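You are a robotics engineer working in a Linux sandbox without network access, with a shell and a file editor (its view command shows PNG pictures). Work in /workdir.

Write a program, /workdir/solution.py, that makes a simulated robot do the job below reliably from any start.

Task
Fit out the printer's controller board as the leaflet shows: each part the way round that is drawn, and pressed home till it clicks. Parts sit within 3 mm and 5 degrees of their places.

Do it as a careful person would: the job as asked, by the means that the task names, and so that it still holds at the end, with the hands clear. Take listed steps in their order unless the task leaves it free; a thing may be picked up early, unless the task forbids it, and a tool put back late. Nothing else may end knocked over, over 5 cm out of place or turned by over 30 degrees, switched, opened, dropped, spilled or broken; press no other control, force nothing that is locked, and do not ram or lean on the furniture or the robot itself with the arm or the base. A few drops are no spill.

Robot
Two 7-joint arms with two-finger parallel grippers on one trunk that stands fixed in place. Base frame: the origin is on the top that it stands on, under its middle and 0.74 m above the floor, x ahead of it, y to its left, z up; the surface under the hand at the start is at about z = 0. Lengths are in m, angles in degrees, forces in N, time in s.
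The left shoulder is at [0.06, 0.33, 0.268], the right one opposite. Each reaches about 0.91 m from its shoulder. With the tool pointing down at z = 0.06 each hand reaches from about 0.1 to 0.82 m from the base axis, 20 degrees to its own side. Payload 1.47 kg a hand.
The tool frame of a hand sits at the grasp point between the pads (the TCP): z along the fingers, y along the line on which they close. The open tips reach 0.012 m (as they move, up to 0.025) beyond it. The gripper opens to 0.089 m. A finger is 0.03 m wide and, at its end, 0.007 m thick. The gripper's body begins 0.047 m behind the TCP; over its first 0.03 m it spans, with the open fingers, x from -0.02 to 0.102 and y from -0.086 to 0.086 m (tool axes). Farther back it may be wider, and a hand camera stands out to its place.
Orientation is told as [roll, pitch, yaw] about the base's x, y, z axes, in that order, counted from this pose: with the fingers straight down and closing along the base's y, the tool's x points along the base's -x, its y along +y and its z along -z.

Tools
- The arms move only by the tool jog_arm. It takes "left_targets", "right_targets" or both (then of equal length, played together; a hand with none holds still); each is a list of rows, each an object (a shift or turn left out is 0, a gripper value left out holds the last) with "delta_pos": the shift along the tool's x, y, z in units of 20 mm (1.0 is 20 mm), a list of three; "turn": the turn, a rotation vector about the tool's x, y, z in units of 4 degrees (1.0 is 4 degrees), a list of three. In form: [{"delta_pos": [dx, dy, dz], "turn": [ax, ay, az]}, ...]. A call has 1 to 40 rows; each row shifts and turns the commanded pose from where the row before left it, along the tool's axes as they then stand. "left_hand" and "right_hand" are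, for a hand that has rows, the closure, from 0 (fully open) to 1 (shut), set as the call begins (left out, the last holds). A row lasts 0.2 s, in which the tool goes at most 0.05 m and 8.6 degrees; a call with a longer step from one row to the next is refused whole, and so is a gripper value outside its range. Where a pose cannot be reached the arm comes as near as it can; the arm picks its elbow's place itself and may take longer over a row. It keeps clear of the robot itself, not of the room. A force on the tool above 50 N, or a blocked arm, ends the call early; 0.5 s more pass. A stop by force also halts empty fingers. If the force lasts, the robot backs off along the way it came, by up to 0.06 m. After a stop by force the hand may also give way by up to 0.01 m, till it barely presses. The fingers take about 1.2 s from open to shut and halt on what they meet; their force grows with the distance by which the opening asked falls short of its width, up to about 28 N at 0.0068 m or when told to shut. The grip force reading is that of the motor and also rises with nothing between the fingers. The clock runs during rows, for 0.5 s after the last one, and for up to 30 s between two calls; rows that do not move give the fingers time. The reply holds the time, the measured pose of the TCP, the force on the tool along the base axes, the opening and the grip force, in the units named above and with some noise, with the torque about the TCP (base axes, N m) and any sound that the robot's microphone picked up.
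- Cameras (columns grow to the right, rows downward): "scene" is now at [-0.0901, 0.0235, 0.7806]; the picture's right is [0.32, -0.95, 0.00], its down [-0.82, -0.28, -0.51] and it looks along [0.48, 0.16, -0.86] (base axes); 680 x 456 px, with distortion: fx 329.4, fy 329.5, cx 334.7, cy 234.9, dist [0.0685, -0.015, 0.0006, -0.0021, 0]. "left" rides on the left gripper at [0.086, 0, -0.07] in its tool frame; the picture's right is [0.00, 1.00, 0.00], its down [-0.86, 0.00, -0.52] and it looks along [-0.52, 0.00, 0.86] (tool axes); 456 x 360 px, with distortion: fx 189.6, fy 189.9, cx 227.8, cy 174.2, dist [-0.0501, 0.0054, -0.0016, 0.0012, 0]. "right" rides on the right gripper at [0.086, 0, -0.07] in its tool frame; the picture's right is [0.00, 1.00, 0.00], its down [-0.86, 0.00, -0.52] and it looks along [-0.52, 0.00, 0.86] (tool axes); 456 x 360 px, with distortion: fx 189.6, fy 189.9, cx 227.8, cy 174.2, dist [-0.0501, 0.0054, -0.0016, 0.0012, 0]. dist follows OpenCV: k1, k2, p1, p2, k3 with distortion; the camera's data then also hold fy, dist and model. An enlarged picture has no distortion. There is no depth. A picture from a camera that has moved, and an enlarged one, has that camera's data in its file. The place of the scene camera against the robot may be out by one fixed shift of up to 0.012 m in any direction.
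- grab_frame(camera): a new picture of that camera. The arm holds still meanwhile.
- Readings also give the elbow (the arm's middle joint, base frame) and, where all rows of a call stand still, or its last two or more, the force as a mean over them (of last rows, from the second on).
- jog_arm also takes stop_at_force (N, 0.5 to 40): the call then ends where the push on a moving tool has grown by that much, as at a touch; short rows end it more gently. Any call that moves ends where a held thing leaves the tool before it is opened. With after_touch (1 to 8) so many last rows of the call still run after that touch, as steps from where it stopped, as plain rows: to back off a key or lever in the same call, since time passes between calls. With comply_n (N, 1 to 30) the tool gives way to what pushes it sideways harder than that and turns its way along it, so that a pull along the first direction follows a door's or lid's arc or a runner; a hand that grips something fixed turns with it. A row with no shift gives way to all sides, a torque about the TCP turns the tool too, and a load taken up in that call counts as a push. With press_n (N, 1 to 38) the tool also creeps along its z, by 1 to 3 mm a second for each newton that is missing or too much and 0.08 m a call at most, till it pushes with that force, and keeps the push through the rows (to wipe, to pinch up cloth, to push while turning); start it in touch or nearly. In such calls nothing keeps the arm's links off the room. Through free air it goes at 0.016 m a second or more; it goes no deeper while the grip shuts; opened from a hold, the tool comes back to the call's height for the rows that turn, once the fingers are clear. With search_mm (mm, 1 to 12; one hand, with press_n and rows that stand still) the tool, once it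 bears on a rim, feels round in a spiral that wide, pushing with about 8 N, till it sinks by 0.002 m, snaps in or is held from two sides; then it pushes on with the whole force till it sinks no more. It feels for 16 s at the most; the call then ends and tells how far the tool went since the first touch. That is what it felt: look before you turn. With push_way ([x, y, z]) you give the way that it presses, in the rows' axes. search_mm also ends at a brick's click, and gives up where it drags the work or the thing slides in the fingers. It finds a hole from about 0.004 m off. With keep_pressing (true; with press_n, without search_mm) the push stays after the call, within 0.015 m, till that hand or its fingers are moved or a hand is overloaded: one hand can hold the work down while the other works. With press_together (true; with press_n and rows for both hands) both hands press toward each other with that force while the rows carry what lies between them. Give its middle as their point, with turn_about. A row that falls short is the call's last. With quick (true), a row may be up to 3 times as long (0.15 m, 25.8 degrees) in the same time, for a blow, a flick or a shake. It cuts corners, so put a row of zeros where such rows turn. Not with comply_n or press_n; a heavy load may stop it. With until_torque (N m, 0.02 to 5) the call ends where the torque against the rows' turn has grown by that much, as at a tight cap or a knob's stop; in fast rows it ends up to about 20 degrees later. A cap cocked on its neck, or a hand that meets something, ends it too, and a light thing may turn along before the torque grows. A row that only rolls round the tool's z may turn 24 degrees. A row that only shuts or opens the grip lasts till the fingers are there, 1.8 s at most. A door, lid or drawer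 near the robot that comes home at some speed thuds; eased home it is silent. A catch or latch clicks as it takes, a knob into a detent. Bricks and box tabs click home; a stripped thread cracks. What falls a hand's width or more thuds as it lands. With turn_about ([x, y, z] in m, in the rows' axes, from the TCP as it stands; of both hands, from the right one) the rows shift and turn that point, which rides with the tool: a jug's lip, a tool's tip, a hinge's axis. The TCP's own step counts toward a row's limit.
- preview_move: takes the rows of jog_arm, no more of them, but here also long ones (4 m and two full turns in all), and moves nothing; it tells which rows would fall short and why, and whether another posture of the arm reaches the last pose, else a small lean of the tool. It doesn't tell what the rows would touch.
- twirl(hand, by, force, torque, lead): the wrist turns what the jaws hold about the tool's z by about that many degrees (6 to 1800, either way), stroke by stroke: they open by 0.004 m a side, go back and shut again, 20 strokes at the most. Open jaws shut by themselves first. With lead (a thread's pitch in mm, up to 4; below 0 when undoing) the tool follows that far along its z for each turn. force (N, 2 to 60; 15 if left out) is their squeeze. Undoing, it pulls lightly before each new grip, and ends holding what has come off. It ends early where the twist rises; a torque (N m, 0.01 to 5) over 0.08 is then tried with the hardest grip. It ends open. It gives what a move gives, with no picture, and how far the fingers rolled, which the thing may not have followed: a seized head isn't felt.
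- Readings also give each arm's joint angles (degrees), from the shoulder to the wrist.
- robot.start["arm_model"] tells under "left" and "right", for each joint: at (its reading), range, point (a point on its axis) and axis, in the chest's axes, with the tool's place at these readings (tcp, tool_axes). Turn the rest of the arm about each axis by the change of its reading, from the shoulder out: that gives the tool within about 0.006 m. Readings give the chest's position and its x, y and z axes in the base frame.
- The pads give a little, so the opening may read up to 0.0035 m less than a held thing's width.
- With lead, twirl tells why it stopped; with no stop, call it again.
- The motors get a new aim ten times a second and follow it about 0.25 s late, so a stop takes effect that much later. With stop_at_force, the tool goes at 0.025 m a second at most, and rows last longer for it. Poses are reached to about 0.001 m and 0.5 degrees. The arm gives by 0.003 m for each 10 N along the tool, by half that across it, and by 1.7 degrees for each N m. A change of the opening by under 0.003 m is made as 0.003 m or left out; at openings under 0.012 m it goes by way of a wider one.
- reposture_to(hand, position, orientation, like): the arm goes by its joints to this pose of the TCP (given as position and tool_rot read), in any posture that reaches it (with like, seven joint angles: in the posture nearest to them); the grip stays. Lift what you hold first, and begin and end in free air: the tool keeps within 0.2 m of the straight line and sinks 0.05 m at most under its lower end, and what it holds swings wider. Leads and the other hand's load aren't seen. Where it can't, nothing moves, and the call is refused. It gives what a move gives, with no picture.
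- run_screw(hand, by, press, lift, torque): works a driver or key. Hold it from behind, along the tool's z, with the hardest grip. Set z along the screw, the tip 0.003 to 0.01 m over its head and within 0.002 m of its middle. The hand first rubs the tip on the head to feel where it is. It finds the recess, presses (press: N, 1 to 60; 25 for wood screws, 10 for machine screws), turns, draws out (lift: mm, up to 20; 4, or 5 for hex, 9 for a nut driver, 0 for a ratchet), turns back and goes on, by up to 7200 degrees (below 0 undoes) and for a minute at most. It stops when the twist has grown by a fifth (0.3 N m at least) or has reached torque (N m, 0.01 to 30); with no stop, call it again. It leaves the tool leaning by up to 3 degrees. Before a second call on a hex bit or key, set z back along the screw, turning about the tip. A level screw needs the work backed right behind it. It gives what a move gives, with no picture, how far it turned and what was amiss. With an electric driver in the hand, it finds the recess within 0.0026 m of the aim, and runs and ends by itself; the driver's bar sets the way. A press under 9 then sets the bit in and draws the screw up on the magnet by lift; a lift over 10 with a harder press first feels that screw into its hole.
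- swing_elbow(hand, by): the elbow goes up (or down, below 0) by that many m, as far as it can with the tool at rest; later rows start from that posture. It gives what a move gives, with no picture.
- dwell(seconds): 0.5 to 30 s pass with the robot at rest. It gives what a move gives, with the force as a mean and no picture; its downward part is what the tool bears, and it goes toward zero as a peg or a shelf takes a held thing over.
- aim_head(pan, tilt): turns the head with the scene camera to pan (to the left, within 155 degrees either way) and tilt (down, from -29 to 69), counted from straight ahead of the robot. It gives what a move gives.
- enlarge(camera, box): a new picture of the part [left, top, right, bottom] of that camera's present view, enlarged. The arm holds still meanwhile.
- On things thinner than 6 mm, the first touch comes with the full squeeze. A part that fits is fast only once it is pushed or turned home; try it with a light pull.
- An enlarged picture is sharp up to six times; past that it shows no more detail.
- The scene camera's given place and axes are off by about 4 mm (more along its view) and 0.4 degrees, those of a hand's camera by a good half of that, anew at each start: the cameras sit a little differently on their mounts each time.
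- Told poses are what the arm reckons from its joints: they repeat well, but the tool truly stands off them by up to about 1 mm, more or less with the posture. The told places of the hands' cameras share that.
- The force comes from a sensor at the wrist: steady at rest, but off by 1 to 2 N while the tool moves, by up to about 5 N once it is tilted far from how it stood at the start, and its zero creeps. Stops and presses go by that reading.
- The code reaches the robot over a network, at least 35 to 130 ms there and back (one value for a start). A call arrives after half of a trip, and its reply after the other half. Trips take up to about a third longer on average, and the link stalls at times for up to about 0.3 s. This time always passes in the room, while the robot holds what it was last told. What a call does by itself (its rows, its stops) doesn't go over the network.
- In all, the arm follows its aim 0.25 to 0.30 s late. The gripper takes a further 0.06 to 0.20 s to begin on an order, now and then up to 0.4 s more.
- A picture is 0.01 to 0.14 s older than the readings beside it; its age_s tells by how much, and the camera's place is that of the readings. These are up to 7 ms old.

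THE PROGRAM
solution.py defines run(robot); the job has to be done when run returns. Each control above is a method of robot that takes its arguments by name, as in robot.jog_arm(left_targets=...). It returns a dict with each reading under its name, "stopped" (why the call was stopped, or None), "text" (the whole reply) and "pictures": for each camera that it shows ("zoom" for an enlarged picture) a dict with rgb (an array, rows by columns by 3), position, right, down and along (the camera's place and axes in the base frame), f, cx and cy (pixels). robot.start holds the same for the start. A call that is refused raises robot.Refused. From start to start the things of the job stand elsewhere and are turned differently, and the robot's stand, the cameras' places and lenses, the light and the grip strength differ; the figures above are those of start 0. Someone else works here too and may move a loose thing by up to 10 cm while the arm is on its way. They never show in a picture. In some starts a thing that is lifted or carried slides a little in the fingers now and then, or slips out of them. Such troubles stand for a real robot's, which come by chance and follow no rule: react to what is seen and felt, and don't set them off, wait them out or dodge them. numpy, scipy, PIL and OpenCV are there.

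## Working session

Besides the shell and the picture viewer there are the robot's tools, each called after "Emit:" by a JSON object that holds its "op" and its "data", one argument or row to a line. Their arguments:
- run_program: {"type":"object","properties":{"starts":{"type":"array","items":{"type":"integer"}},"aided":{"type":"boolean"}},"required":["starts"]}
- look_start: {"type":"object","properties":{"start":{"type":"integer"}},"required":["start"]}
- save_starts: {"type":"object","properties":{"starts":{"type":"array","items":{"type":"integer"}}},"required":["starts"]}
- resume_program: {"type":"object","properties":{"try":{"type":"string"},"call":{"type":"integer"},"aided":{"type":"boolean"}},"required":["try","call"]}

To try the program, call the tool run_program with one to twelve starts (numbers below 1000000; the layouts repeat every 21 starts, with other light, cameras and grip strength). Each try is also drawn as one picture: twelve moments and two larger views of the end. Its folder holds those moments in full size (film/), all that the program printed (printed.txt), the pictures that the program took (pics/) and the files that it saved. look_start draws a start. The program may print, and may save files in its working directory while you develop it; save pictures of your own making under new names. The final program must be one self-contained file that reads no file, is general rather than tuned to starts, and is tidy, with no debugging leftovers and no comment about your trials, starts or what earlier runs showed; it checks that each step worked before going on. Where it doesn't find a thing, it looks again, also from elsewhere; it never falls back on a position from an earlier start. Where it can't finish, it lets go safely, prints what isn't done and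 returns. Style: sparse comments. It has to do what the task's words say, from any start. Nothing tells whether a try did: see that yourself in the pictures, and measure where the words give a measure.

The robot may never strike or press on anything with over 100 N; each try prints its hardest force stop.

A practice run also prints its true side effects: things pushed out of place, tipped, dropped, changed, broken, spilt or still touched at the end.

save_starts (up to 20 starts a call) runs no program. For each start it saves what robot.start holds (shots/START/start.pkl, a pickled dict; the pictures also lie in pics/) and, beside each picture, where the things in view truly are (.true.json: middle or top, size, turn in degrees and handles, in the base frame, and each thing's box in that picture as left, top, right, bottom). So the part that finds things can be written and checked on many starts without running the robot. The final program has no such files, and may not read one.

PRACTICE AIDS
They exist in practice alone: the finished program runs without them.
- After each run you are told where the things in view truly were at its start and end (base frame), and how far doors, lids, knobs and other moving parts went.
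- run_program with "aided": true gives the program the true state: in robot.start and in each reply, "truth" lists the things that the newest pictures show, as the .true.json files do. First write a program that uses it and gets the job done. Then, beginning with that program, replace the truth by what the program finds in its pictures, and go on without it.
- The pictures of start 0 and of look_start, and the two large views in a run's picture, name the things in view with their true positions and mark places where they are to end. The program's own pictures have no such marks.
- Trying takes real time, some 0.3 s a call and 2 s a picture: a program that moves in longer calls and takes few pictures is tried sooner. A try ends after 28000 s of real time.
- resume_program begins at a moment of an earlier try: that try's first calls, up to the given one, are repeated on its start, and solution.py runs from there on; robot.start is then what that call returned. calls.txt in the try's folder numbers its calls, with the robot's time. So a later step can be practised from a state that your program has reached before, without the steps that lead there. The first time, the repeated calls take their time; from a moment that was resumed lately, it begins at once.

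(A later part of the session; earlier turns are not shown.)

```bash
cd /workdir; cat src/j_look.py
```

```text
# ---------------------------------------------------------------- close looks

def follow_up(rig, pic, thing, radius):
    """Finds a thing again near where it was; returns whether it is there, or may be there but hidden."""
    kind, before = thing.kind, thing.middle
    view, shape = (unblocked(rig, pic.of(thing), kind), kind.bulk) if thing.astray else (pic.of(thing), thing.shape)
    enough, spread = 1.15 if kind is BOARD else 0.2 if thing.astray else 0.55, doubt((3, 3, 1), (0.3, 0.3, 5))
    finds = [refine(view, shape, shake_in(view, thing, 5), spread)]

    def poor(level):
        return max(mark / max(seen, 0.5) for mark, _, seen in finds) < level

    if thing.lies_flat and (thing.vague or not kind.large or poor(1.25 * enough)):
        rest, at = kind.rest_like(thing.T), np.r_[before[:2], thing.level]
        rests = [rest] + [other for other in kind.usual if angle(other @ kind.alike, rest).min() > 1]
        finds.append(locate(view, kind, at, radius, rests, 3 if kind.large else 4))
        if kind is BOARD:
            finds += [refine(view, kind.shape, finds[1][1] @ pose(p=pitch * X), spread) for pitch in (-0.028, 0.028)]
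        if poor(1.2) and not thing.vague and kind in STEPS:
            finds.append(locate(view, kind, at, radius, kind.rests))
    mark, T, seen = max(finds, key=lambda find: find[0])
    note('again', kind.name, [round(float(f[0]), 2) for f in finds], seen, diff(thing.T, T), v=2)  #D
    if mark < enough * max(seen, 0.5):
        keep('gone ' + kind.name, pic, T0=thing.T)  #D
        return not thing.vague and not kind.large and finds[0][2] < 0.35
    thing.T = min(T @ kind.alike, key=lambda T: angle(T, thing.T))
    if thing.vague and norm(thing.middle - before) < 0.03:
        skew = rig.skew
        rig.skews.append(skew + (thing.middle - before) * (1, 1, 0))
        for other in rig.things:
            if other.vague and not other.base and other is not thing:
                other.T = shifted(other.T, rig.skew - skew)
    thing.vague = False
    thing.settle()
    pic.blockers.update({other: (other.shape, other.T) for other in rig.things if other in pic.blockers})
    return True


def look_around(arm, thing):
    """Brings the places of a thing on the table and of its neighbours up to date; returns the picture."""
    rig, thing = arm.rig, thing.base or thing
    if thing.astray and norm(thing.middle - rig.board.middle) < 0.13:
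        find_board(arm, thing.middle)
    pic = arm.look(thing.middle, max(0.08, thing.shape.radius + 0.04))
    if not follow_up(rig, pic, thing, 0.03):
        raise rig.lose(thing, 'is not where it was')
    for other in rig.things:
        near = norm(other.middle - thing.middle) < 0.05 + other.shape.radius + thing.shape.radius
        if near and other.vague and not other.base and other.kind is not LEAFLET and rate(pic.of(other), other.shape, other.T)[1] > 0.4:
            follow_up(rig, pic, other, 0.02)
    return pic


def shake_in(pic, thing, by):
    """Shifts a thing across the view, by up to so many mm, to where it best matches the picture."""
    view = pic.of(thing).window(thing.middle, thing.shape.radius + by * MM, 0.4 * thing.shape.step)
    return slide(view, thing.kind.bulk if thing.astray else thing.shape, thing.T, disc_of_shifts(by * MM, 0.7 * MM) @ pic.T[:3, :3].T)[1]


def sharpen(pics, thing, spread, slack=1.2):
    """Fits a thing's pose closely to the pictures; returns the share of its edges that were found in the last."""
    views = [(pic.of(thing).window(thing.middle, thing.shape.radius + 0.006, 0.14 * MM), thing.kind.detail) for pic in pics]
    prior = thing.flattened(thing.level) if thing.lies_flat and spread[2].any() else thing.T
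    T = fit(views, thing.T, spread, slack * MM, prior)[0]
    T, found = fit(views, T, spread, 0.5 * MM, prior)
    note('fit', thing.kind.name, found, diff(pose(p=thing.middle), pose(T[:3, :3] @ thing.T[:3, :3].T, apply(T, thing.shape.middle))), v=2)  #D
    show('fit ' + thing.kind.name, [(pics[-1].of(thing), thing.shape, T)], pics[-1].ground(pics[-1].size / 2.0, thing.middle[2]) if thing.kind.large else None, min(thing.shape.radius * 1.3, pics[-1].size[1] / 2 * pics[-1].pixel(thing.middle)))  #D
    thing.T = T
    return found


def check_load(arm, pic=None):
    """Measures how the load sits in the fingers; returns whether it has slid or turned in them."""
    thing, R, before = arm.load, arm.T[:3, :3], arm.load.T
    shape = thing.kind.detail
    pic = pic or arm.look(thing.middle, shape.radius + 0.008)
    keep('held ' + thing.kind.name, pic, tool=arm.T, held=thing.own, q=arm.q)  #D
    view = pic.of(thing).window(thing.middle, shape.radius + 0.012, 0.22 * shape.step)
    view.blank(thing.middle[2])

    def judge(guess, spread):
        T, found = fit([(view, shape)], fit([(view, shape)], guess, spread, 0.8 * shape.step)[0], spread, 0.4 * MM, guess)
        return rate(view, shape, T)[0] + found - 0.011 * angle(T, before), T

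    pivot, shifts = arm.T @ pose(p=0.016 * Z), np.arange(-6, 9, 0.5)[:, None] * MM * R[:, 2]
    slides = [slide(view, shape, T, shifts) for T in pivot @ pose(rot(1, np.arange(-40, 41, 4.0))) @ inv(pivot) @ before]
    guesses = []
    for _, T in sorted(slides, key=lambda t: 0.01 * angle(t[1], before) - t[0]):
        if len(guesses) < 4 and all(angle(T, other) > 6 for other in guesses):
            guesses.append(T)
    slid = max((judge(T, doubt((1.5, 0.4, 2), (1, 4, 1), R)) for T in guesses), key=lambda t: t[0])
    stayed = judge(before, doubt((0.6, 0.4, 0.6), (1, 1.5, 1), R))
    note('held', thing.kind.name, 'stayed', stayed[0], 1.0, 'slid', slid[0], diff(arm.T @ pose(p=apply(thing.own, shape.middle)), pose(slid[1][:3, :3] @ thing.own[:3, :3].T, apply(slid[1], shape.middle))), v=2)  #D
    if slid[0] > stayed[0] + 0.15:
        thing.T = slid[1]
    sharpen([pic], thing, doubt((0.6, 0.4, 0.5), (1.5, 3, 1.5), R))
    return gap(thing.T, before) > 1.5 * MM or angle(thing.T, before) > 4


def read_card(rig, card):
    """Looks at one face of the card in its holder, to tell on which side the label is."""
    arm = vantage(rig, card.middle, 0.2, heading(card.T) + np.array([90, 65, 115, -90, -65, -115]))
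    if not arm:
        raise Trouble('the card can not be looked at')
    look_around(arm, card)
    pic = arm.look(card.middle, 0.035)
    keep('card', pic, T0=card.T)  #D
    view = pic.window(card.middle, 0.03, 0.4 * MM)
    sides = [refine(view, card.shape, slide(view, card.shape, T, disc_of_shifts(0.005, MM))[1], doubt((2, 1, 0.5), (3, 1, 1), T[:3, :3]))
             for T in spun(card.base.T @ CARD_SLOT, card.shape, (0, 180))]
    mark, card.T, _ = max(sides, key=lambda side: side[0])
    note('card', [round(s[0], 2) for s in sides], diff(card.base.T @ CARD_SLOT, card.T))  #D
    show('card', [(pic, card.shape, card.T)])  #D
    if mark < 0.3:
        raise rig.lose(card.base, 'does not show the card')
    card.vague = False


def find_board(arm, near):
    """Brings the board's pose up to date from over the given point; returns the picture."""
    rig, board = arm.rig, arm.rig.board
    for reach, radius in ((0.11, 0.025), (0.4, 0.13)):
        pic = arm.look(near, reach)
        keep('board', pic, T0=board.T)  #D
        if follow_up(rig, pic, board, radius):
            sharpen([pic], board, doubt((3, 3, 0.7), (0.15, 0.15, 2)))
            return pic
    mark, T, _ = sweep(rig.overview('scene').of(board, *rig.on_board()), BOARD, board.middle * (1, 1, 0), 0.3)
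    if mark > 0.5:
        board.T, board.vague = T, True
    raise Trouble('the board is not where it was')
```

```bash
cd /workdir; cat src/a_head.py src/b_kin.py src/c_shapes.py src/d_things.py
```

```text
"""Fits out the printer's controller board as its leaflet shows."""
import collections
import functools
import itertools

import cv2
import numpy as np
from scipy.spatial.transform import Rotation

MM = 0.001
X, Y, Z = np.eye(3)


# ---------------------------------------------------------------- geometry

def rot(axis, deg):
    """Rotation (or a stack of them) about the x, y or z axis, given as 0, 1 or 2."""
    a = np.radians(deg)
    c, s = np.cos(a), np.sin(a)
    i, j = (axis + 1) % 3, (axis + 2) % 3
    R = np.zeros(np.shape(a) + (3, 3))
    R[..., axis, axis] = 1
    R[..., i, i], R[..., j, j], R[..., i, j], R[..., j, i] = c, c, -s, s
    return R


def pose(R=np.eye(3), p=(0, 0, 0)):
    T = np.zeros(np.broadcast_shapes(np.shape(R)[:-2], np.shape(p)[:-1]) + (4, 4))
    T[..., :3, :3], T[..., :3, 3], T[..., 3, 3] = R, p, 1
    return T


def inv(T):
    Rt = np.swapaxes(T[..., :3, :3], -1, -2)
    return pose(Rt, -(Rt @ T[..., :3, 3:])[..., 0])


def apply(T, pts):
    return np.asarray(pts) @ np.swapaxes(T[..., :3, :3], -1, -2) + (T[..., None, :3, 3] if T.ndim > 2 else T[:3, 3])


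def shifted(T, d):
    return pose(T[..., :3, :3], T[..., :3, 3] + d)


def flat(x, y, yaw, z=0.0):
    return pose(rot(2, yaw), np.stack(np.broadcast_arrays(x, y, z), -1))


def norm(v):
    return np.sqrt(np.einsum('...i,...i', v, v))


def unit(v):
    return v / (norm(v)[..., None] + 1e-12)


def angle(Ta, Tb):
    c = ((Ta[..., :3, :3] * Tb[..., :3, :3]).sum((-1, -2)) - 1) / 2
    return np.degrees(np.arccos(np.clip(c, -1, 1)))


def gap(Ta, Tb):
    return norm(Ta[..., :3, 3] - Tb[..., :3, 3])


def heading(T):
    return np.degrees(np.arctan2(T[1, 0], T[0, 0]))


def wrap(deg):
    return (deg + 180) % 360 - 180


def between(Ta, Tb, f):
    turn = Rotation.from_matrix(Ta[:3, :3].T @ Tb[:3, :3]).as_rotvec()
    f = np.asarray(f, float)[:, None]
    return pose(Ta[:3, :3] @ Rotation.from_rotvec(f * turn).as_matrix(), Ta[:3, 3] + f * (Tb[:3, 3] - Ta[:3, 3]))


def grid(*axes):
    return np.stack(np.meshgrid(*axes, indexing='ij'), -1).reshape(-1, len(axes))


def corners(lo, hi):
    return grid(*np.transpose([lo, hi]))


# ---------------------------------------------------------------- arm kinematics

HANDS = ('left', 'right')
SHOULDER = {'left': np.array([0.06, 0.33, 0.268]), 'right': np.array([0.06, -0.33, 0.268])}
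SIGN = {'left': np.array([-1, 1, -1, 1, -1, 1, -1]), 'right': np.ones(7)}
LOW = np.array([-175, -116, -175, -3, -175, -95, -175.0])
HIGH = np.array([175, 118, 175, 181, 175, 178, 175.0])
UPPER, FORE, WRIST = np.array([[0.0525, 0, 0.293], [-0.0775, 0, 0.3425], [-0.076, 0, 0.097]])
TOOL, OPEN = 0.1498, 0.0887
DOWN = np.diag([-1.0, 1.0, -1.0])


def frames(hand, q):
    """Axes and origins of the seven links and of the tool, for one or many postures."""
    q = np.asarray(q, float) * SIGN[hand]
    R, p = np.eye(3), np.broadcast_to(SHOULDER[hand], q.shape[:-1] + (3,))
    out = []
    for i, step in enumerate((None, None, None, UPPER, FORE, None, WRIST)):
        if step is not None:
            p = p + R @ step
        R = R @ rot(1 if i % 2 else 2, q[..., i])
        out.append(pose(R, p))
    return out + [pose(R @ rot(2, 180), p + R[..., 2] * TOOL)]


def forward(hand, q):
    return frames(hand, q)[-1]


def jacobian(hand, F):
    """The tool's shift and turn for each joint's turn, given the frames."""
    axes = np.stack([f[..., :3, 1 if i % 2 else 2] * SIGN[hand][i] for i, f in enumerate(F[:7])], -1)
    levers = F[7][..., :3, 3:] - np.stack([f[..., :3, 3] for f in F[:7]], -1)
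    return np.concatenate([np.cross(axes, levers, axis=-2), axes], -2)


def postures(hand, T, rolls=np.arange(-168, 169, 4.0), margin=6):
    """All joint solutions for the tool pose T, one family for each angle of the last joint."""
    q7 = np.repeat(rolls, 2) * SIGN[hand][6]
    R6 = T[:3, :3] @ rot(2, 180 - q7)
    d = T[:3, 3] - T[:3, 2] * TOOL - R6 @ WRIST - SHOULDER[hand]
    a, b = norm(UPPER), norm(FORE)
    bend = (norm(d) ** 2 - a * a - b * b) / (2 * a * b)
    q4 = np.degrees(np.arccos(np.clip(bend, -1, 1)) + np.arctan2(UPPER[0], UPPER[2]) - np.arctan2(FORE[0], FORE[2]))
    E = rot(1, q4)
    v, d = unit(UPPER + E @ FORE), unit(d)
    dl = np.einsum('nji,nj->ni', R6, d)
    c = (v * E[:, :, 2]).sum(1) / np.hypot(dl[:, 0], dl[:, 2] + 1e-12)
    q6 = np.degrees(np.arctan2(-dl[:, 0], dl[:, 2]) + np.tile([1, -1], len(rolls)) * np.arccos(np.clip(c, -1, 1)))
    R5 = R6 @ rot(1, -q6)
    n, m = unit(np.cross(d, R5[:, :, 2])), unit(np.cross(v, E[:, :, 2]))
    R3 = np.stack([d, n, np.cross(d, n)], 2) @ np.stack([v, m, np.cross(v, m)], 1)
    spin = np.swapaxes(R3 @ E, 1, 2) @ R5
    q1, q3, q5 = np.degrees([np.arctan2(R3[:, 1, 2], R3[:, 0, 2]), np.arctan2(R3[:, 2, 1], -R3[:, 2, 0]),
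                             np.arctan2(spin[:, 1, 0], spin[:, 0, 0])])
    q2 = np.degrees(np.arccos(np.clip(R3[:, 2, 2], -1, 1)))
    q = np.stack([q1, q2, q3, q4, q5, q6, q7], 1)[(np.abs(bend) < 0.99) & (np.abs(c) < 1)]
    q = np.concatenate([q, q * [1, -1, 1, 1, 1, 1, 1] + [180, 0, 180, 0, 0, 0, 0]]) * SIGN[hand]
    q = (q - (LOW + HIGH) / 2 + 180) % 360 - 180 + (LOW + HIGH) / 2
    return q[((q > LOW + margin) & (q < HIGH - margin)).all(1)]


def follow(hand, q, path):
    """The postures along tool poses, by the least joint motion from q; None if it can't follow."""
    out = []
    for T in path:
        for _ in range(8):
            F = frames(hand, q)
            err = np.r_[T[:3, 3] - F[7][:3, 3], Rotation.from_matrix(T[:3, :3] @ F[7][:3, :3].T).as_rotvec()]
            if norm(err) < 3e-4:
                break
            J = jacobian(hand, F)
            q = q + np.degrees(J.T @ np.linalg.solve(J @ J.T + 1e-5 * np.eye(6), err))
        else:
            return None
        if (q < LOW + 2).any() or (q > HIGH - 2).any():
            return None
        out.append(q)
    return np.array(out)


# ---------------------------------------------------------------- shapes (given in mm)

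HUES = {'blue': (210, 28), 'green': (138, 28), 'orange': (23, 13), 'yellow': (50, 14), 'red': (2, 14),
        'purple': (265, 28), 'gold': (42, 16)}
COLOURS = list(HUES) + ['black', 'white', 'metal', 'ivory', 'lacquer', 'gloss']


def span(v):
    return v if isinstance(v, tuple) else (-v / 2, v / 2)


def box(colour, x, y, z, at=(0, 0), bevel=0.0):
    """A box; each extent is a centred size or (low, high). One without thickness is a marking."""
    lo, hi = np.sort([span(x), span(y), span(z)]).T + np.array([*at, 0.0])
    return colour, lo * MM, hi * MM, np.broadcast_to(bevel, 3) * MM


def disc(colour, width, z, at=(0, 0)):
    return box(colour, width, width, z, at)[:3] + (None,)


def spaced(lo, hi, step):
    n = max(1, int(round((hi - lo) / step)))
    return lo + (np.arange(n) + 0.5) * (hi - lo) / n


def box_samples(lo, hi, bevel, step):
    """Edge points (place, direction, the two normals, bevel, smooth) and surface points (place, normal, area)."""
    E, edges, faces = np.eye(3), [], []
    thin = np.flatnonzero(hi == lo)
    for a, b, c in ((0, 1, 2), (1, 2, 0), (2, 0, 1)):
        for s, t in itertools.product((-1, 1), repeat=2):
            n, m = s * E[b], t * E[c]
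            if len(thin):
                facing = E[thin[0]] * np.sign(lo[thin[0]])
                if facing @ (n + m) <= 0:
                    continue
            base, corner = (lo + hi) / 2 + (n + m) * ((hi - lo) / 2 - bevel[a]), max(bevel[b], bevel[c])
            if hi[a] - lo[a] > step / 2:
                for u in spaced(lo[a] + corner, hi[a] - corner, step):
                    edges.append([*np.where(E[a], u, base), *E[a], *(facing if len(thin) else n),
                                  *(facing if len(thin) else m), bevel[a], 0])
        us, vs = (spaced(lo[i], hi[i], max(1.5 * step, (hi - lo)[i] / 14)) for i in (b, c))
        area = (hi - lo)[b] * (hi - lo)[c] / len(us) / len(vs)
        for s, w in ((-1, lo[a]), (1, hi[a])):
            if area and not (len(thin) and s * w < 0):
                faces += [[*(w * E[a] + u * E[b] + v * E[c]), *(s * E[a]), area] for u in us for v in vs]
    return edges, faces


def disc_samples(lo, hi, step):
    r, mid, edges, faces = (hi - lo)[0] / 2, (lo + hi) / 2 * (1, 1, 0), [], []
    n = max(10, int(2 * np.pi * r / step))
    tall, up = hi[2] > lo[2], np.sign(hi[2])
    heights = spaced(lo[2], hi[2], 1.5 * step)
    for R in rot(2, np.arange(n) * 360 / n):
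        out, rim = R[:, 0], mid + r * R[:, 0]
        edges.append([*(rim + hi[2] * Z), *R[:, 1], *(out if tall else up * Z), *(up * Z), 0, 0])
        if tall:
            edges.append([*(rim + lo[2] * Z), *R[:, 1], *out, *-Z, 0, 0])
            edges += [[*(mid + h * Z), *Z, *(rot(2, 180 / n) @ out), *(rot(2, -180 / n) @ out), r, 1] for h in heights]
            faces += [[*(rim + h * Z), *out, 2 * np.pi * r * (hi - lo)[2] / n / len(heights)] for h in heights]
    spots = grid(*[spaced(-r, r, min(1.5 * step, r))] * 2, [0])
    spots = spots[norm(spots) < r]
    for s, h in ((up, hi[2]), (-1, lo[2]))[:1 + tall]:
        faces += [[*(mid + p + h * Z), *(s * Z), np.pi * r * r / len(spots)] for p in spots]
    return edges, faces


class Shape:
    """A thing as boxes and discs, with points along its edges and over its surface."""

    def __init__(self, step, *solids):
        self.step = step * MM
        edges, faces, bounds = [], [], []
        for i, (colour, lo, hi, bevel) in enumerate(solids):
            e, f = disc_samples(lo, hi, self.step) if bevel is None else box_samples(lo, hi, bevel, self.step)
            edges += [row + [i] for row in e]
            faces += [row + [COLOURS.index(colour), i] for row in f]
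            trim = (hi - lo) * (0.07, 0.07, 0) if bevel is None else 0.3 * np.maximum(np.roll(bevel, 1), np.roll(bevel, 2))
            bounds.append((lo + trim, hi - trim + 1e-9))
        self.edges, self.faces, self.bounds = np.array(edges), np.array(faces), np.array(bounds)
        self.lo, self.hi = np.min([s[1] for s in solids], 0), np.max([s[2] for s in solids], 0)
        self.middle, self.radius = (self.lo + self.hi) / 2, norm(self.hi - self.lo) / 2
        self.rough = Shape(self.radius / 14 / MM, *solids) if self.radius > 20 * self.step else self

    def hides(self, pts, eye, own=None):
        """Which points (own axes) lie behind one of the solids, seen from the eye."""
        near, far = np.float32(0), np.float32(1)
        for p, ray, (lo, hi) in zip(np.float32(pts.T)[..., None], np.float32(eye - pts + 1e-12).T[..., None], np.float32(self.bounds.T)):
            a, b = (lo - p) / ray, (hi - p) / ray
            near, far = np.maximum(near, np.minimum(a, b)), np.minimum(far, np.maximum(a, b))
        hit = near <= far
        if own is not None:
            hit[np.arange(len(pts)), own.astype(int)] = False
        return hit.any(1)

    def outline(self, eye):
        """The edge points that the eye sees, and their directions."""
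        e = self.edges
        view = unit(eye - e[:, :3])
        a, b = (e[:, 6:9] * view).sum(1), (e[:, 9:12] * view).sum(1)
        keep = np.where(e[:, 13] > 0, a * b < 0, np.maximum(a, b) > 0.05)
        e, view, rim = e[keep], view[keep], (a * b < 0)[keep]
        out, side = unit(e[:, 6:9] + e[:, 9:12]), unit(np.cross(e[:, 3:6], view))
        pts = e[:, :3] + e[:, 12:13] * np.where(rim[:, None], side * np.sign((side * out).sum(1))[:, None], out)
        keep = ~self.hides(pts + 3e-5 * out, eye, e[:, 14])
        return pts[keep], e[keep, 3:6]

    def surface(self, eye):
        """The surface points that the eye sees, their apparent areas and colours."""
        f = self.faces
        facing = (f[:, 3:6] * unit(eye - f[:, :3])).sum(1)
        f, facing = f[facing > 0.05], facing[facing > 0.05]
        keep = ~self.hides(f[:, :3] + 1e-5 * f[:, 3:6], eye, f[:, 8])
        return f[keep, :3], (f[:, 6] * facing)[keep], f[keep, 7].astype(int)


# ---------------------------------------------------------------- the things of the job

def headers(gauge):
    pins = [box('gold', 0.9, 0.9, (0, 6.3), (x, (i - 3.5) * 2.54)) for x in (-gauge, gauge) for i in range(8)]
    return pins + [box('black', 2.5, 20.3, (6.3, 8.6), (x, 0)) for x in (-gauge, gauge)]


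def driver(*heat_sink):
    return Shape(1.3, *headers(6.35), box('purple', 15.2, 20.4, (8.6, 10.2)), disc('metal', 4.3, (10.2, 11.9), (0, -7)),
                 *[box('blue', x, (-3.1, 9.9), z) for x, z in heat_sink])


def radio():
    return [*headers(7.6), box('red', 17.9, (-16.1, 11.9), (8.6, 10.2)), box('metal', 14.6, (-4.6, 10.3), (10.2, 15.2))]


def card(body, *contacts):
    label = [box(colour, 19, (-1.07, -1.07), z) for colour, z in (('white', (13.2, 24.1)), ('orange', (24.1, 29.4)))]
    return [box(body, 24, 2.1, (0, 32)), *label, *[box('gold', x, (1.07, 1.07), (0.7, 6)) for x in contacts]]


def terminal(colour, poles):
    width = 5.08 * poles
    levers = [box('metal', 3, 2.6, (21.4, 22.2), (x, y)) for x in spaced(-width / 2, width / 2, 5.08) for y in (-4.4, 4.4)]
    return [box(colour, width - 1.3, 8, (0, 7.5), bevel=(0.6, 0.6, 0)), box(colour, width + 0.9, 14, (7.5, 21.4), bevel=0.6), *levers]


def socket(colour, at, size, top, mouth, slots=(0,)):
    return [box(colour, *size, (PCB, top), at)] + [box('black', *mouth, (top + 0.02,) * 2, (at[0] + x, at[1])) for x in slots]


def board():
    solids = [box('metal', 210, 122.5, (0, 30.9)), box('metal', 221, 133, (30.9, 33.4), bevel=(0, 0, 6)),
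              box('lacquer', 212.4, 126.2, (PCB - 1.6, PCB)), box('black', 15.6, 15.6, (PCB, 43.7), (-4, -5)),
              box('metal', 9.4, 3.9, (PCB, 43.6), (14.3, -8.7))]
    for x in range(-56, 57, 28):
        solids += socket('black', (x, 35), (19.4, 24.3), 50.5, (2.7, 20.5), (-6.35, 6.35))
        solids.append(disc('metal', 6.3, (PCB, 48), (x, 55)))
    solids += socket('black', (62, -5), (21.9, 24.3), 50.5, (2.7, 20.5), (-7.6, 7.6))
    solids += socket('metal', (-66, -5), (29.7, 7.9), 54.3, (25.6, 3.5))
    solids += socket('orange', (-76, -43), (35.2, 13.8), 51.1, (29.8, 8.9))
    for x in (-36, -5):
        solids += socket('green', (x, -43), (19.65, 13.8), 51.1, (15.1, 8.9))
    for x in (24, 50):
        solids += socket('black', (x, -43), (8.1, 20.9), 50.5, (2.7, 16.4))
    solids += socket('black', (82, -43), (16.8, 17.7), 50.5, (2.7, 13.9), (-5, 5))
    return solids + [disc('black', 5.7, (PCB, 86.5), (x, 35)) for x in (-88, 88)]


def bridge():
    solids = [box('orange', 198, 46, (0, 7.5), bevel=(0, 0, 7))]
    for side in (-1, 1):
        solids += [box('black', 39.7, 39.7, (7.5, 17.7), (42 * side, 0), (0, 0, 2.6)),
                   disc('yellow', 14, (17.75, 17.75), (42 * side, 0)), disc('black', 37.5, (-0.02, -0.02), (42 * side, 0)),
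                   *[disc('black', 6.6, (z, z), (88 * side, 0)) for z in (-0.02, 7.52)]]
    return solids


def leaflet():
    drawings = [(-137, 215, 75, 38), (2, 213, 75, 36), (138, 213, 75, 36), (-140, 124, 75, 36), (-14, 126, 105, 46),
                (140, 120, 70, 32), (-135, 34, 62, 28), (0, 42, 85, 36), (135, 30, 115, 42)]
    cells = [box('white', 135, 87.5, (2.05, 2.05), (x, y)) for x, y in ((-135.5, 49.5), (135.5, 49.5), (0, 137), (-135.5, 224.5), (135.5, 224.5))]
    return [box('white', 426, (0, 300), (0, 2)), box('orange', 112, 22, (2.1, 2.1), (135, 63)), *cells,
            *[box('green', w, h, (2.1, 2.1), (x, y)) for x, y, w, h in drawings]]


def holder():
    return [box('white', 144, 44, (0, 9.6)), *[box('black', 1.3, 15, (9.62, 9.62), (x, 0)) for x in (-55, -5.5)]]


def resting(shape, up, lean=0.0, lift=0.0):
    """The pose in which that axis of the shape points up and its middle is over the origin."""
    R = {'z': np.eye(3), '-z': rot(0, 180), 'x': rot(1, -90 + lean), '-x': rot(1, 90 - lean),
         'y': rot(0, 90 - lean), '-y': rot(0, -90 + lean)}[up]
    low = min((corners(lo, hi) @ R[2]).min() for lo, hi in shape.bounds)
    return pose(R, -R @ shape.middle * (1, 1, 0) + (lift * MM - low) * Z)


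class Kind:
    """A kind of thing. turns: in how many turns about its z it looks alike; ups: the axes that may point up as it lies,
    with a semicolon before the unusual ones. For the parts, in mm: seats: their places on the board, home and rim: the
    height of their foot when home and when it first touches, beside: a shift from the seat at which the foot lands on
    the rim, tops: how far up the part the finger tips may stay to fit it, waist: how far up a second hand may hold it.
    detail is the shape for close pictures, bulk the one for finding it among others.
    """

    def __init__(self, name, shape, colour, turns, ups, lean=0.0, seats=(), home=0.0, rim=0.0, beside=(0, 0), tops=(),
                 waist=0.0):
        self.name, self.colour, self.turns = name, colour, turns
        self.shape = self.detail = self.bulk = shape
        self.usual, self.rests = ([resting(shape, up, lean * ('x' in up)) for up in some.split()]
                                  for some in (ups.split(';')[0], ups.replace(';', '')))
        sides = [resting(shape, up) for up in ('z', 'x', 'y', '-z', '-x', '-y')[:{1: 6, 2: 4}.get(turns, 2)]]
        self.sides = [side for side in sides if apply(side, shape.middle)[2] < 0.03]
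        self.seats = [pose(p=np.array([x, y, home]) * MM) for x, y in seats]
        self.count, self.large = max(1, len(seats)), shape.radius > 0.05
        self.travel, self.beside = (rim - home) * MM, np.array([*beside, 0]) * MM
        self.tops, self.waist = np.array(tops) * MM, waist * MM
        self.alike = flat(0, 0, np.arange(turns) * 360 / turns)

    def rest_like(self, T):
        """The resting pose whose tilt is nearest to that of T."""
        return min((rest @ alike for rest in self.rests for alike in self.alike), key=lambda rest: norm(rest[2, :3] - T[2, :3]))


PCB = 41.4
DECK = PCB * MM
DRIVER = Kind('driver', driver((13.9, (10.2, 23))), 'blue', 1, 'x -x; z y -y -z', -3, [(x, 35) for x in range(-56, 57, 28)],
              44.3, 50.5, (2.8, 0), [13.8], 10.8)
DRIVER.detail = driver((13.9, (10.2, 11.8)), *[((x - 0.55, x + 0.55), (11.8, 23)) for x in np.linspace(-6.4, 6.4, 6)])
RADIO = Kind('radio', Shape(1.3, *radio()), 'red', 1, 'z; x -x -z -y', -17, [(62, -5)], 44.3, 50.5, (2.8, 0), [8, 11], 9)
RADIO.bulk = Shape(1.3, *radio()[16:])
CARD = Kind('card', Shape(1.5, *card('black', *[(x - 0.85, x + 0.85) for x in spaced(-10.2, 10.2, 2.55)])), 'black', 1, 'y -y', 0,
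            [(-66, -5)], 42, 54.3, (0, -2.9), [19], 15)
CARD.bulk = Shape(1.5, *card('gloss', 19.6))
NARROW = Kind('narrow terminal', Shape(1.3, *terminal('green', 3)), 'green', 2, 'y; z x -z', 0, [(-36, -43), (-5, -43)],
              43.1, 51.1, (0, -4.5), [14.5], 12)
WIDE = Kind('wide terminal', Shape(1.5, *terminal('orange', 6)), 'orange', 2, 'y; z x -z', 0, [(-76, -43)],
            43.1, 51.1, (0, -4.5), [14.5], 12)
FUSE = Kind('fuse', Shape(1.1, box('blue', 4, 18.5, (6.4, 16.3)), box('blue', 5.3, 19.1, (16.3, 18.6)),
                          *[box('metal', 0.8, 5.2, (0, 6.4), (0, y)) for y in (-4.6, 4.6)]),
            'blue', 2, 'x; y -z', 4, [(24, -43), (50, -43)], 44.1, 50.5, (-2.7, 0), [14.3, 15.1], 12.1)
RELAY = Kind('relay', Shape(1.5, box('yellow', 15.3, 23, (6.8, 31), bevel=1), *[box('metal', 0.8, 12, (0, 6.8), (x, 0)) for x in (-5, 5)]),
             'yellow', 2, 'x; z y -z', 0, [(82, -43)], 43.7, 50.5, (2.5, 0), [19], 15.5)
PILLAR = Kind('pillar', Shape(1.2, disc('ivory', 15, (0, 36)), disc('white', 15, (36.02, 36.02)), disc('black', 6.5, (36.05, 36.05))),
              'white', 12, 'z; x', 0, [(-88, 35), (88, 35)], 41.7, 88, (0, 5.4), [23], 19)
BRIDGE = Kind('fan bridge', Shape(3.0, *bridge()), 'orange', 2, 'z; -z y', 0, [(0, 35)], 77.7, 88, (0, 7), [2.2])
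BOARD = Kind('board', Shape(2.5, *board()), 'green', 1, 'z')
HOLDER = Kind('holder', Shape(3.0, *holder(), box('black', 24, 2.1, (9.6, 36), (46.5, 0))), 'white', 1, 'z')
BARE_HOLDER = Shape(3.0, *holder())
LEAFLET = Kind('leaflet', Shape(16.0, *leaflet()), 'white', 1, 'z')
LEAFLET.usual = LEAFLET.rests = [pose(rot(0, 60), (0, -0.075, 0.002))]
STEPS = [DRIVER, RADIO, CARD, NARROW, WIDE, RELAY, FUSE, PILLAR, BRIDGE]
CARD_SLOT = pose(p=(0.0465, 0, 0.004))
LEDGES = {BOARD: (DECK, 0.051, 0.067), HOLDER: (0.0096,), BRIDGE: (0.0177,)}


class Thing:
    """One thing at the pose T. It moves with its base, if it has one.

    A vague one has only been seen from afar; a proven one has been seen closely or held. level is the height of the plane
    on which it lies flat, None if it doesn't. misses counts the vain attempts at it.
    """

    def __init__(self, kind, T, base=None, vague=False, level=0.0):
        self.kind, self.shape = kind, BARE_HOLDER if kind is HOLDER else kind.shape
        self.base, self.vague, self.proven, self.level, self.misses = base, vague, False, level, 0
        self.T = T

    @property
    def T(self):
        return self.base.T @ self.own if self.base else self.own

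    @T.setter
    def T(self, T):
        self.own = inv(self.base.T) @ T if self.base else T

    def rebase(self, base):
        self.base, self.T = base, self.T

    @property
    def middle(self):
        return apply(self.T, self.shape.middle)

    @property
    def foot(self):
        """The place under its middle, at the height of its lowest point."""
        return np.r_[self.middle[:2], apply(self.T, self.shape.edges[:, :3])[:, 2].min()]

    @property
    def lies_flat(self):
        return self.level is not None and not self.base

    @property
    def astray(self):
        return self.level != 0

    def flattened(self, level):
        """The nearest pose in which it rests on the plane at that height."""
        rest = self.kind.rest_like(self.T)
        M = self.T[:3, :3] @ rest[:3, :3].T
        return flat(*self.middle[:2], np.degrees(np.arctan2(M[1, 0] - M[0, 1], M[0, 0] + M[1, 1])), level) @ rest

    def settle(self):
        if self.lies_flat:
            self.T = self.flattened(self.level)


def tip_reach(width):
    """How far the finger tips stand beyond the TCP at this opening."""
    return np.sqrt(0.0549 ** 2 - ((width - 0.0176) / 2) ** 2) - 0.0296


@functools.lru_cache(64)
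def fingers(width):
    tip, half, solids = tip_reach(width) / MM, width / MM / 2, []
    for s in (-1, 1):
        solids += [box('black', 29.1, (s * half, s * (half + 1.83)), (tip - 37.6, tip - 0.6), bevel=(0, 2.8, 0)),
                   box('black', 32.1, (s * (half + 1.83), s * (half + 6.83)), (tip - 38.6, tip), bevel=(0, 3.3, 0)),
                   box('black', 17.4, (s * (half + 6.83), s * (half + 13.5)), (tip - 38.6, tip - 9.4), bevel=(0, 4, 0))]
    return Shape(1.2, *solids)
```

```bash
cd /workdir; cat src/k_skills.py
```

```text
# ---------------------------------------------------------------- handling

def depth(thing, grip):
    """How far a thing reaches in between the fingers."""
    inmost = apply(grip.held, corners(thing.shape.lo, thing.shape.hi))[:, 2].min()
    return min(tip_reach(grip.width) - inmost, 0.03)


def shut(arm, thing, grip):
    """Closes the fingers on a thing and makes sure that they have it; one that lay astray may be had anyhow."""
    arm.grip(grip.width - 0.0033 if thin(thing) else 0)
    note('shut', arm.hand, thing.kind.name, arm.width * 1000, 'for', grip.width * 1000, 'F', arm.reading('grip_force'), arm.force, diff(thing.T @ inv(grip.held), arm.T))  #D
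    anyhow, wider = thing.astray and not thing.kind.large, 0.002 + 0.002 * thing.kind.large
    if not arm.squeezes or not (arm.width > 1.2 * MM if anyhow else -min(0.004, grip.width / 2) < arm.width - grip.width < wider):
        raise Trouble(f'the fingers did not close on the {thing.kind.name}')
    thing.rebase(arm)
    thing.own[1, 3] += (apply(grip.held, thing.shape.middle) - apply(thing.own, thing.shape.middle))[1]
    arm.holds_at, thing.misses, thing.proven = arm.width, 0, True
    arm.rig.last_seen.pop(thing.kind, None)


def lift(arm):
    """Lifts the load, aslant if something overhangs it, and by feel if it may be caught."""
    thing, space = arm.load, arm.space()
    pts = apply(thing.own, thing.shape.rough.edges[:, :3])
    balls = np.vstack([hand_balls(arm.width), np.c_[pts, np.zeros(len(pts))]])
    ways = sorted(disc_of_shifts(0.6, 0.3) + Z, key=norm)
    way = next((way for way in ways if space.room(place(shifted(arm.T, spaced(0.012, 0.1, 0.007)[:, None] * way), balls)).min() > MM), Z)
    top = shifted(arm.T, 0.1 * way)
    if (thing.astray or norm(way) > 1) and arm.feel(shifted(arm.T, 0.04 * way), 0.004, 7):
        raise arm.rig.lose(thing, 'is caught')
    arm.toward(top, step=0.02)


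def pick(way, thing, first):
    """Takes up a loose thing; the hand is over it, and first is a picture from there."""
    arm, grip, kind = way.arm, way.grip, thing.kind
    over = backed(thing.T @ inv(grip.held), 0.105)
    if gap(arm.T, over) > 0.008:
        arm.go(over, tolerance=4, still=0)
    arm.go(backed(thing.T @ inv(grip.held), depth(thing, grip) + 0.008 + 0.006 * thing.astray), width=way.opening)
    pics = [first, arm.look(thing.middle, thing.shape.radius + 0.008)]
    keep('pick ' + thing.kind.name, pics[1], tool=arm.T, T0=thing.T, first=bare(first))  #D
    if thing.base:
        thing.T = shake_in(pics[1], thing, 2.5)
    lean = 0.7 if thing.lies_flat else 3
    found = sharpen(pics, thing, doubt((3, 3, 1.5 if thing.level is None else 0.6), (lean, lean, 5)))
    if found < (0.25 if thing.astray else 0.4):
        raise Trouble(f'the {kind.name} has moved')
    thing.proven |= found > 0.55
    target = thing.T @ inv(grip.held)
    touch = thing.lies_flat and lowest(target, grip.width) < thing.level + 0.0015
    if arm.feel(backed(target, 0.002 * touch), 0.004, 5):
        note('met', diff(target, arm.T), depth(thing, grip) * 1000)  #D
        if not thing.astray or gap(arm.T, target) > depth(thing, grip) - 0.002:
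            raise Trouble('the fingers met something')
        target, touch = backed(arm.T, 0.0005), False
    elif touch and arm.feel(shifted(target, -0.003 * Z), 0.0008, 3):
        ground = lowest(arm.T, arm.width) - thing.level
        note('touch', diff(target, arm.T), ground * 1000, arm.force, v=2)  #D
        if ground > 0.0025:
            raise Trouble('the fingers met something')
        target, thing.T = shifted(target, ground * Z), shifted(thing.T, ground * Z)
    if not thin(thing) and (touch or gap(arm.T, target) > 1.3 * MM):
        arm.go(target)
    shut(arm, thing, grip)
    lift(arm)
    check_load(arm)


def rake(way, thing):
    """Slides a thing into the open with a finger tip."""
    arm, rig = way.arm, way.arm.rig
    on_board, believed = thing.middle[2] > DECK, thing.middle
    anchor = rig.board if on_board else thing
    spot = apply(inv(anchor.T), believed)
    note('rake', thing.kind.name, thing.middle * 1000, arm.hand)  #D
    arm.travel(way.q)
    arm.grip(OPEN)
    look_around(arm, thing)
    if norm(thing.middle - believed) > 0.005:
        return
    _, over, start, end, out = shifted(way.path, (apply(anchor.T, spot) - believed) * (1, 1, 0))
    shift = (end - start)[:3, 3]
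    arm.go(over, tolerance=3, width=way.opening, still=4)
    arm.go(shifted(start, 0.018 * Z))
    touched = arm.feel(shifted(start, -0.004 * way.on_top * Z), 0.001, 3)
    note('on', touched, diff(start, arm.T), arm.force)  #D
    if way.on_top and touched:
        arm.move(shifted(arm.aim, shift), step=0.002, press_n=5, push_way=(-arm.T[2, :3]).tolist())
    elif not way.on_top:
        arm.feel(shifted(arm.aim, shift + 0.0006 * touched * Z), 0.002, 4)
    note('raked', diff(end, arm.T), arm.force)  #D
    thing.T = shifted(thing.T, (arm.T - start)[:3, 3] * (1, 1, 0))
    arm.toward(shifted(arm.T, (out[2, 3] - arm.T[2, 3]) * Z))
    if not (way.on_top and touched and thing.lies_flat) or on_board and overhang(rig.board, thing.middle) > -0.008:
        thing.proven = True
        raise rig.lose(thing, 'has been moved')


def fetch(rig, plan):
    """Has a close look at a loose part, and takes it up if the plan for it still holds."""
    kind = plan.kind
    if missing(rig, kind):
        search(rig, kind)
    loose = [thing for thing in rig.all(kind) if thing.base is not rig.board]
    for thing in loose:
        thing.settle()
        if thing.misses > (0 if thing.astray else 1):
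            raise rig.lose(thing.base or thing, 'has to be looked at anew')
    loose = [thing for thing in loose if thing.astray] or loose
    if kind is CARD and loose[0].base and loose[0].vague:
        read_card(rig, loose[0])
    thing, way = plan.pick(sorted(loose, key=lambda thing: (thing.misses, thing.vague, norm(thing.middle - rig.board.middle))))
    if not kind.large and not thing.base and (len(rig.tried) > 2 - thing.astray or not way and (thing.astray or rig.troubles > 1)):
        rig.tried.clear()
        rig.board.settle()
        raked = raking(rig, thing)
        if raked:
            return rake(raked, thing)
    if not way:
        thing.misses += rig.troubles > 5
        raise Trouble(f'there is no way to take up a {kind.name}')
    note('way', kind.name, thing.middle * 1000, way.arm.hand, 'open', way.opening * 1000, way.grip.width * 1000, 'tilt', np.degrees(np.arccos(-(thing.T @ inv(way.grip.held))[2, 2].clip(-1, 1))))  #D
    arm, believed, vague = way.arm, thing.T, thing.vague
    arm.travel(way.q)
    first = look_around(arm, thing)
    path = np.array([backed(thing.T @ inv(way.grip.held), by) for by in (0.105, 0.05, 0)])
    way = reach(arm, thing, way.grip)
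    if way and gap(arm.T, path[0]) < 0.04 and angle(arm.T, path[0]) < 20 and arm.space(thing).along(arm.q, path, way.opening) is not None:
        thing.misses += 1
        rig.tried.append(path[-1])
        pick(way, thing, first)
        rig.tried.clear()
    elif gap(believed, thing.T) < 0.002 and angle(believed, thing.T) < 3:
        arm.barred.append(arm.q)
        raise Trouble(f'the {kind.name} can not be taken up from here')
    elif not vague and gap(believed, thing.T) > 0.008:
        thing.misses += 1


def hand_over(giver, q, way):
    """Passes the part to the other hand, which takes it by its top."""
    thing, taker, grip = giver.load, way.arm, way.grip
    giver.travel(q)
    if check_load(giver):
        return
    taker.travel(way.q)
    thing.misses += 1
    first = taker.look(thing.middle, thing.shape.radius + 0.012)
    keep('meet ' + thing.kind.name, first, tool=taker.T, T0=thing.T)  #D
    seen = Thing(thing.kind, shake_in(first, thing, 6), level=None)
    spread = doubt((1.5, 1.5, 1.5), (1.5, 1.5, 1.5))
    sharpen([first.of(thing)], seen, spread)
    taker.go(backed(seen.T @ inv(grip.held), depth(seen, grip) + 0.007), width=way.opening)
    pic = taker.look(seen.middle, seen.shape.radius + 0.008)
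    keep('take ' + thing.kind.name, pic, tool=taker.T, T0=seen.T)  #D
    if sharpen([first.of(thing), pic.of(thing)], seen, spread) < 0.3:
        raise Trouble(f'the {thing.kind.name} is not where the other hand should have it')
    note('meet', diff(thing.T, seen.T), v=2)  #D
    target = seen.T @ inv(grip.held)
    if taker.feel(target, 0.003, 4):
        raise Trouble('the hands met')
    if gap(taker.T, target) > 1.3 * MM:
        taker.go(target)
    thing.T = seen.T
    shut(taker, thing, grip)
    giver.grip(giver.width + 0.008)
    giver.back_off(0.09)
    check_load(taker)


def put_down(arm, plan, onward=True):
    """Lays the load on a free place on the table."""
    thing, kind = arm.load, arm.load.kind
    found = onward and plan.lay_by(arm, thing, arm.hold) or plan.lay_by(arm, thing, arm.hold, False)
    if not found:
        raise Trouble(f'there is no place to lay the {kind.name} down')
    rest, there, way = found
    note('lay', kind.name, there[:3, 3] * 1000, 'up', there[2, :3], 'tool', (there @ inv(thing.own))[2, 2])  #D
    tool = there @ inv(thing.own)
    arm.travel(way.q)
    check_load(arm)
    low = min(lowest(tool, arm.width), apply(tool @ thing.own, thing.shape.edges[:, :3])[:, 2].min())
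    arm.go(shifted(tool, ((0.025 if thing.astray else 0.008) - low) * Z), tolerance=3)
    arm.feel(shifted(tool, (-0.006 - low) * Z), 0.001, 3)
    thing.base, thing.own, thing.level, thing.misses = None, rest, 0.0, 0
    arm.grip(way.opening)
    arm.back_off(0.1)


# ---------------------------------------------------------------- fitting

def push(arm, forces, zero, sink, rocking=None):
    """Pushes straight down, harder step by step, till a click is heard or the tool has sunk so far; returns how far it sank.

    rocking is a frame about which the tool tips to and fro at each step, which frees a part that is wedged.
    """
    clicks, start = arm.rig.clicks, arm.T[2, 3]
    for force, rock in itertools.product(forces, range(1 + (rocking is not None))):
        stopped = arm.rock(rocking, 2) if rock else arm.bear(force, zero)
        note('rock' if rock else 'push', force, arm.force - zero, (arm.T[2, 3] - start) * 1000, arm.rig.clicks - clicks, v=2)  #D
        if stopped or arm.rig.clicks > clicks or start - arm.T[2, 3] > sink:
            break
    return start - arm.T[2, 3]


def lower(arm, by, zero):
    """Lowers the load by so much at most, giving way to the side, till it bears firmly or clicks."""
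    clicks, floor = arm.rig.clicks, arm.T[2, 3] - by
    for _ in range(6):
        touched = arm.feel(shifted(arm.aim, (floor - arm.aim[2, 3]) * Z), 0.0008, 7)
        note('lower', touched, (arm.T[2, 3] - floor) * 1000, arm.force - zero, v=2)  #D
        if not touched or arm.rig.clicks > clicks or push(arm, (9, 12), zero, 0.0015) < 0.0009 or arm.rig.clicks > clicks:
            return


def press_home(arm, thing):
    """Presses on a part that stands in its seat with the shut fingers; returns whether it clicked or is felt to be home."""
    kind, clicks = thing.kind, arm.rig.clicks
    top = 0.0075 if kind is BRIDGE else kind.shape.hi[2]
    turns = thing.T @ pose(rot(2, np.arange(0, 360, 90)) @ DOWN, (top + tip_reach(0)) * Z)
    home = turns[angle(turns, arm.T).argmin()]
    for attempt in range(3):
        arm.go(backed(home, kind.travel + 0.003))
        arm.grip(0)
        zero = arm.force
        touched = arm.feel(backed(home, -0.002), 0.0008, 3)
        proud = arm.T[2, 3] - home[2, 3]
        note('proud', kind.name, proud * 1000, touched, diff(home, arm.T))  #D
        if not touched or proud > kind.travel - 0.0005:
            return False
        if attempt:
            proud -= push(arm, (12, 20, 28, 36), zero, proud + 0.0015, shifted(thing.T, (top + proud) * Z))
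        if arm.rig.clicks == clicks:
            proud -= push(arm, (15, 23, 30, 36, 41, 45, 48, 51)[3 * bool(attempt):], zero, proud + 0.0025)
        note('pressed', kind.name, proud * 1000, arm.rig.clicks - clicks)  #D
        arm.relax()
        if arm.rig.clicks > clicks:
            return True
    return abs(proud) < 0.0012


class Fitting:
    """The fitting of the part that an arm holds into the seat at T."""

    def __init__(self, arm, T):
        self.arm, self.thing, self.kind, self.board = arm, arm.load, arm.load.kind, arm.rig.board
        self.seat = inv(self.board.T) @ T
        self.clicks, self.zero = arm.rig.clicks, None

    @property
    def rim(self):
        return self.board.T @ shifted(self.seat, self.kind.travel * Z)

    @property
    def height(self):
        """How far the part's foot is above the rim."""
        return (self.thing.T - self.rim)[2, 3]

    @property
    def clicked(self):
        return self.arm.rig.clicks > self.clicks

    def over(self, height, aside=np.zeros(3)):
        """The pose of the tool that holds the part so high over the rim, and so far aside in the board's axes."""
        return shifted(self.rim, self.board.T[:3, :3] @ (aside + height * Z)) @ inv(self.thing.own)

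    def close_up(self):
        pic = self.arm.look(apply(self.rim, 0.01 * Z), self.kind.shape.radius + 0.018)
        keep('seat ' + self.kind.name, pic, T0=self.board.T, tool=self.arm.T, held=self.thing.own, seat=self.seat)  #D
        return pic

    def fit_board(self, pics, spread):
        pics[-1].blockers[self.thing] = self.thing.shape, self.thing.T
        if sharpen(pics, self.board, spread) < 0.35 and not self.kind.large:
            raise Trouble('the board is not where it was')

    def land(self, wide):
        """Sets the foot on the rim, beside the seat: that gives the depth, which one camera can't tell closely.

        Returns False if the part has moved in the fingers.
        """
        arm, thing, beside = self.arm, self.thing, self.kind.beside
        leeway = 0.004 * (thing.misses > 1)
        arm.go(self.over(0.009 + leeway, beside), still=2)
        self.zero, close = arm.force, self.close_up()
        if check_load(arm, close):
            return False
        self.fit_board([wide, close], doubt((1, 1, 0.7), (0.15, 0.15, 0.5)))
        arm.go(self.over(0.007 + leeway, beside))
        if not arm.feel(self.over(-0.004 - leeway, beside), 0.0006, 2.5) or self.height > 0.0055 + leeway:
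            raise Trouble(f'the {self.kind.name} does not land on the rim of its seat')
        note('rim', self.kind.name, arm.hand, self.height * 1000)  #D
        sight = thing.middle - close.eye
        shifts = -self.height * np.linspace(sight / sight[2], Z, 9)
        if abs(self.height) > 1.3 * MM:
            view = self.close_up().of(thing).window(thing.middle, thing.shape.radius + 0.008, 0.22 * thing.shape.step)
            note('rim shift', (slide(view, self.kind.detail, thing.T, shifts)[1] - thing.T)[:3, 3] * 1000, 'sight', shifts[0] * 1000)  #D
            thing.T = slide(view, self.kind.detail, thing.T, shifts)[1]
        else:
            thing.T = shifted(thing.T, shifts[0])
        return True

    def enter(self, nudge):
        """Lines the part up with its seat and pushes it in as far as the fingers' hold allows; returns whether it stands."""
        arm, thing, kind = self.arm, self.thing, self.kind
        close = self.close_up()
        sharpen([close], thing, doubt((1, 0.5, 0.05), (1, 2, 1), arm.T[:3, :3]))
        self.fit_board([close], doubt((1, 1, 0), (0, 0, 0.15)))
        aside = nudge * unit((inv(self.board.T) @ arm.T)[:3, 0] * (1, 1, 0))
        arm.jog([shifted(arm.aim, (0.002 - self.height) * Z), self.over(0.002, aside)])
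        note('aim', diff(self.over(0.002, aside), arm.T), v=2)  #D
        lower(arm, kind.travel + 0.004, self.zero)
        note('lowered', kind.name, self.height * 1000, 'of', kind.travel * 1000, diff(self.over(self.height), arm.T), arm.force - self.zero, arm.rig.clicks - self.clicks)  #D
        bite = max(0.6 * MM, kind.travel - 0.008)
        for _ in range(3):
            if not self.clicked and kind is not PILLAR and self.height < -bite:
                if self.height > -3 * MM:
                    push(arm, (15, 18, 21, 24), self.zero, self.height + 3.3 * MM, self.rim)
                else:
                    push(arm, (17,), self.zero, 1)
            arm.relax()
            if self.clicked:
                return True
            check_load(arm)
            note('in', kind.name, self.height * 1000, diff(self.board.T @ self.seat, thing.T))  #D
            if not -2.5 * MM < self.height < -bite:
                break
        enough = kind.travel - 3 * MM if kind is PILLAR else max(bite, 1.7 * MM)
        return enough < -self.height < kind.travel + 3 * MM and thing.T[2, 2] > (0.9995 if kind.large else 0.99)

    def let_go(self):
        """Leaves the part in its seat, and presses it home unless it has clicked or needs no pressing."""
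        arm, thing = self.arm, self.thing
        inmost, standing = depth(thing, arm.hold), thing.T
        thing.base, thing.own = self.board, self.seat
        try:
            arm.grip(arm.width + 0.005)
            if not self.clicked and self.kind is not PILLAR:
                arm.back_off(inmost + 0.005)
                if not press_home(arm, thing):
                    raise Trouble(f'the {self.kind.name} does not click home')
        except Trouble:
            thing.base, thing.own, thing.level, thing.misses = None, standing, None, 0
            raise
        finally:
            arm.back_off(0.08)


def peek(arm):
    """Shifts a wide load across the board, so that the hand's camera sees past it."""
    for by in (0.07, -0.12):
        path = shifted(arm.T, np.linspace(0, by, 4)[:, None] * arm.rig.board.T[:3, 1])
        space = arm.space(other=arm.other.q)
        if space.room(place(path, arm.balls())).min() > 0.01 and space.along(arm.q, path, arm.width) is not None:
            return arm.toward(path[-1])


def insert(arm, T, q):
    """Sets the load into its seat, which is at T, and presses it home."""
    fitting, thing, kind = Fitting(arm, T), arm.load, arm.load.kind
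    arm.travel(q)
    above, slid = arm.T, check_load(arm)
    if kind.large:
        peek(arm)
    wide = find_board(arm, arm.rig.board.middle if kind.large else T[:3, 3])
    if slid or gap(above, fitting.over(0.07)) > 0.025 or angle(above, fitting.over(0)) > 10:
        return
    if kind.large:
        arm.toward(above, still=0)
    thing.misses += 1
    if not fitting.land(wide):
        return arm.back_off(0.062)
    nudge = 1.6 * MM if thing.misses == 2 else 0.9 * MM
    if not any(fitting.enter(side * nudge) for side in (0, 1, -1)):
        arm.toward(shifted(arm.T, (0.005 - min(fitting.height, 0)) * Z), step=0.004)
        raise Trouble(f'the {kind.name} does not go in')
    fitting.let_go()
    show('fitted', [(arm.look(thing.middle, kind.shape.radius + 0.01).of(thing), thing.shape, thing.T)])  #D
    note('FITTED', kind.name, [(t['name'], t['centre'], t['yaw'], t['tilt']) for t in _D['truth'] if norm(np.array(t['centre']) - thing.middle) < 0.012], thing.middle * 1000, heading(thing.T))  #D
```

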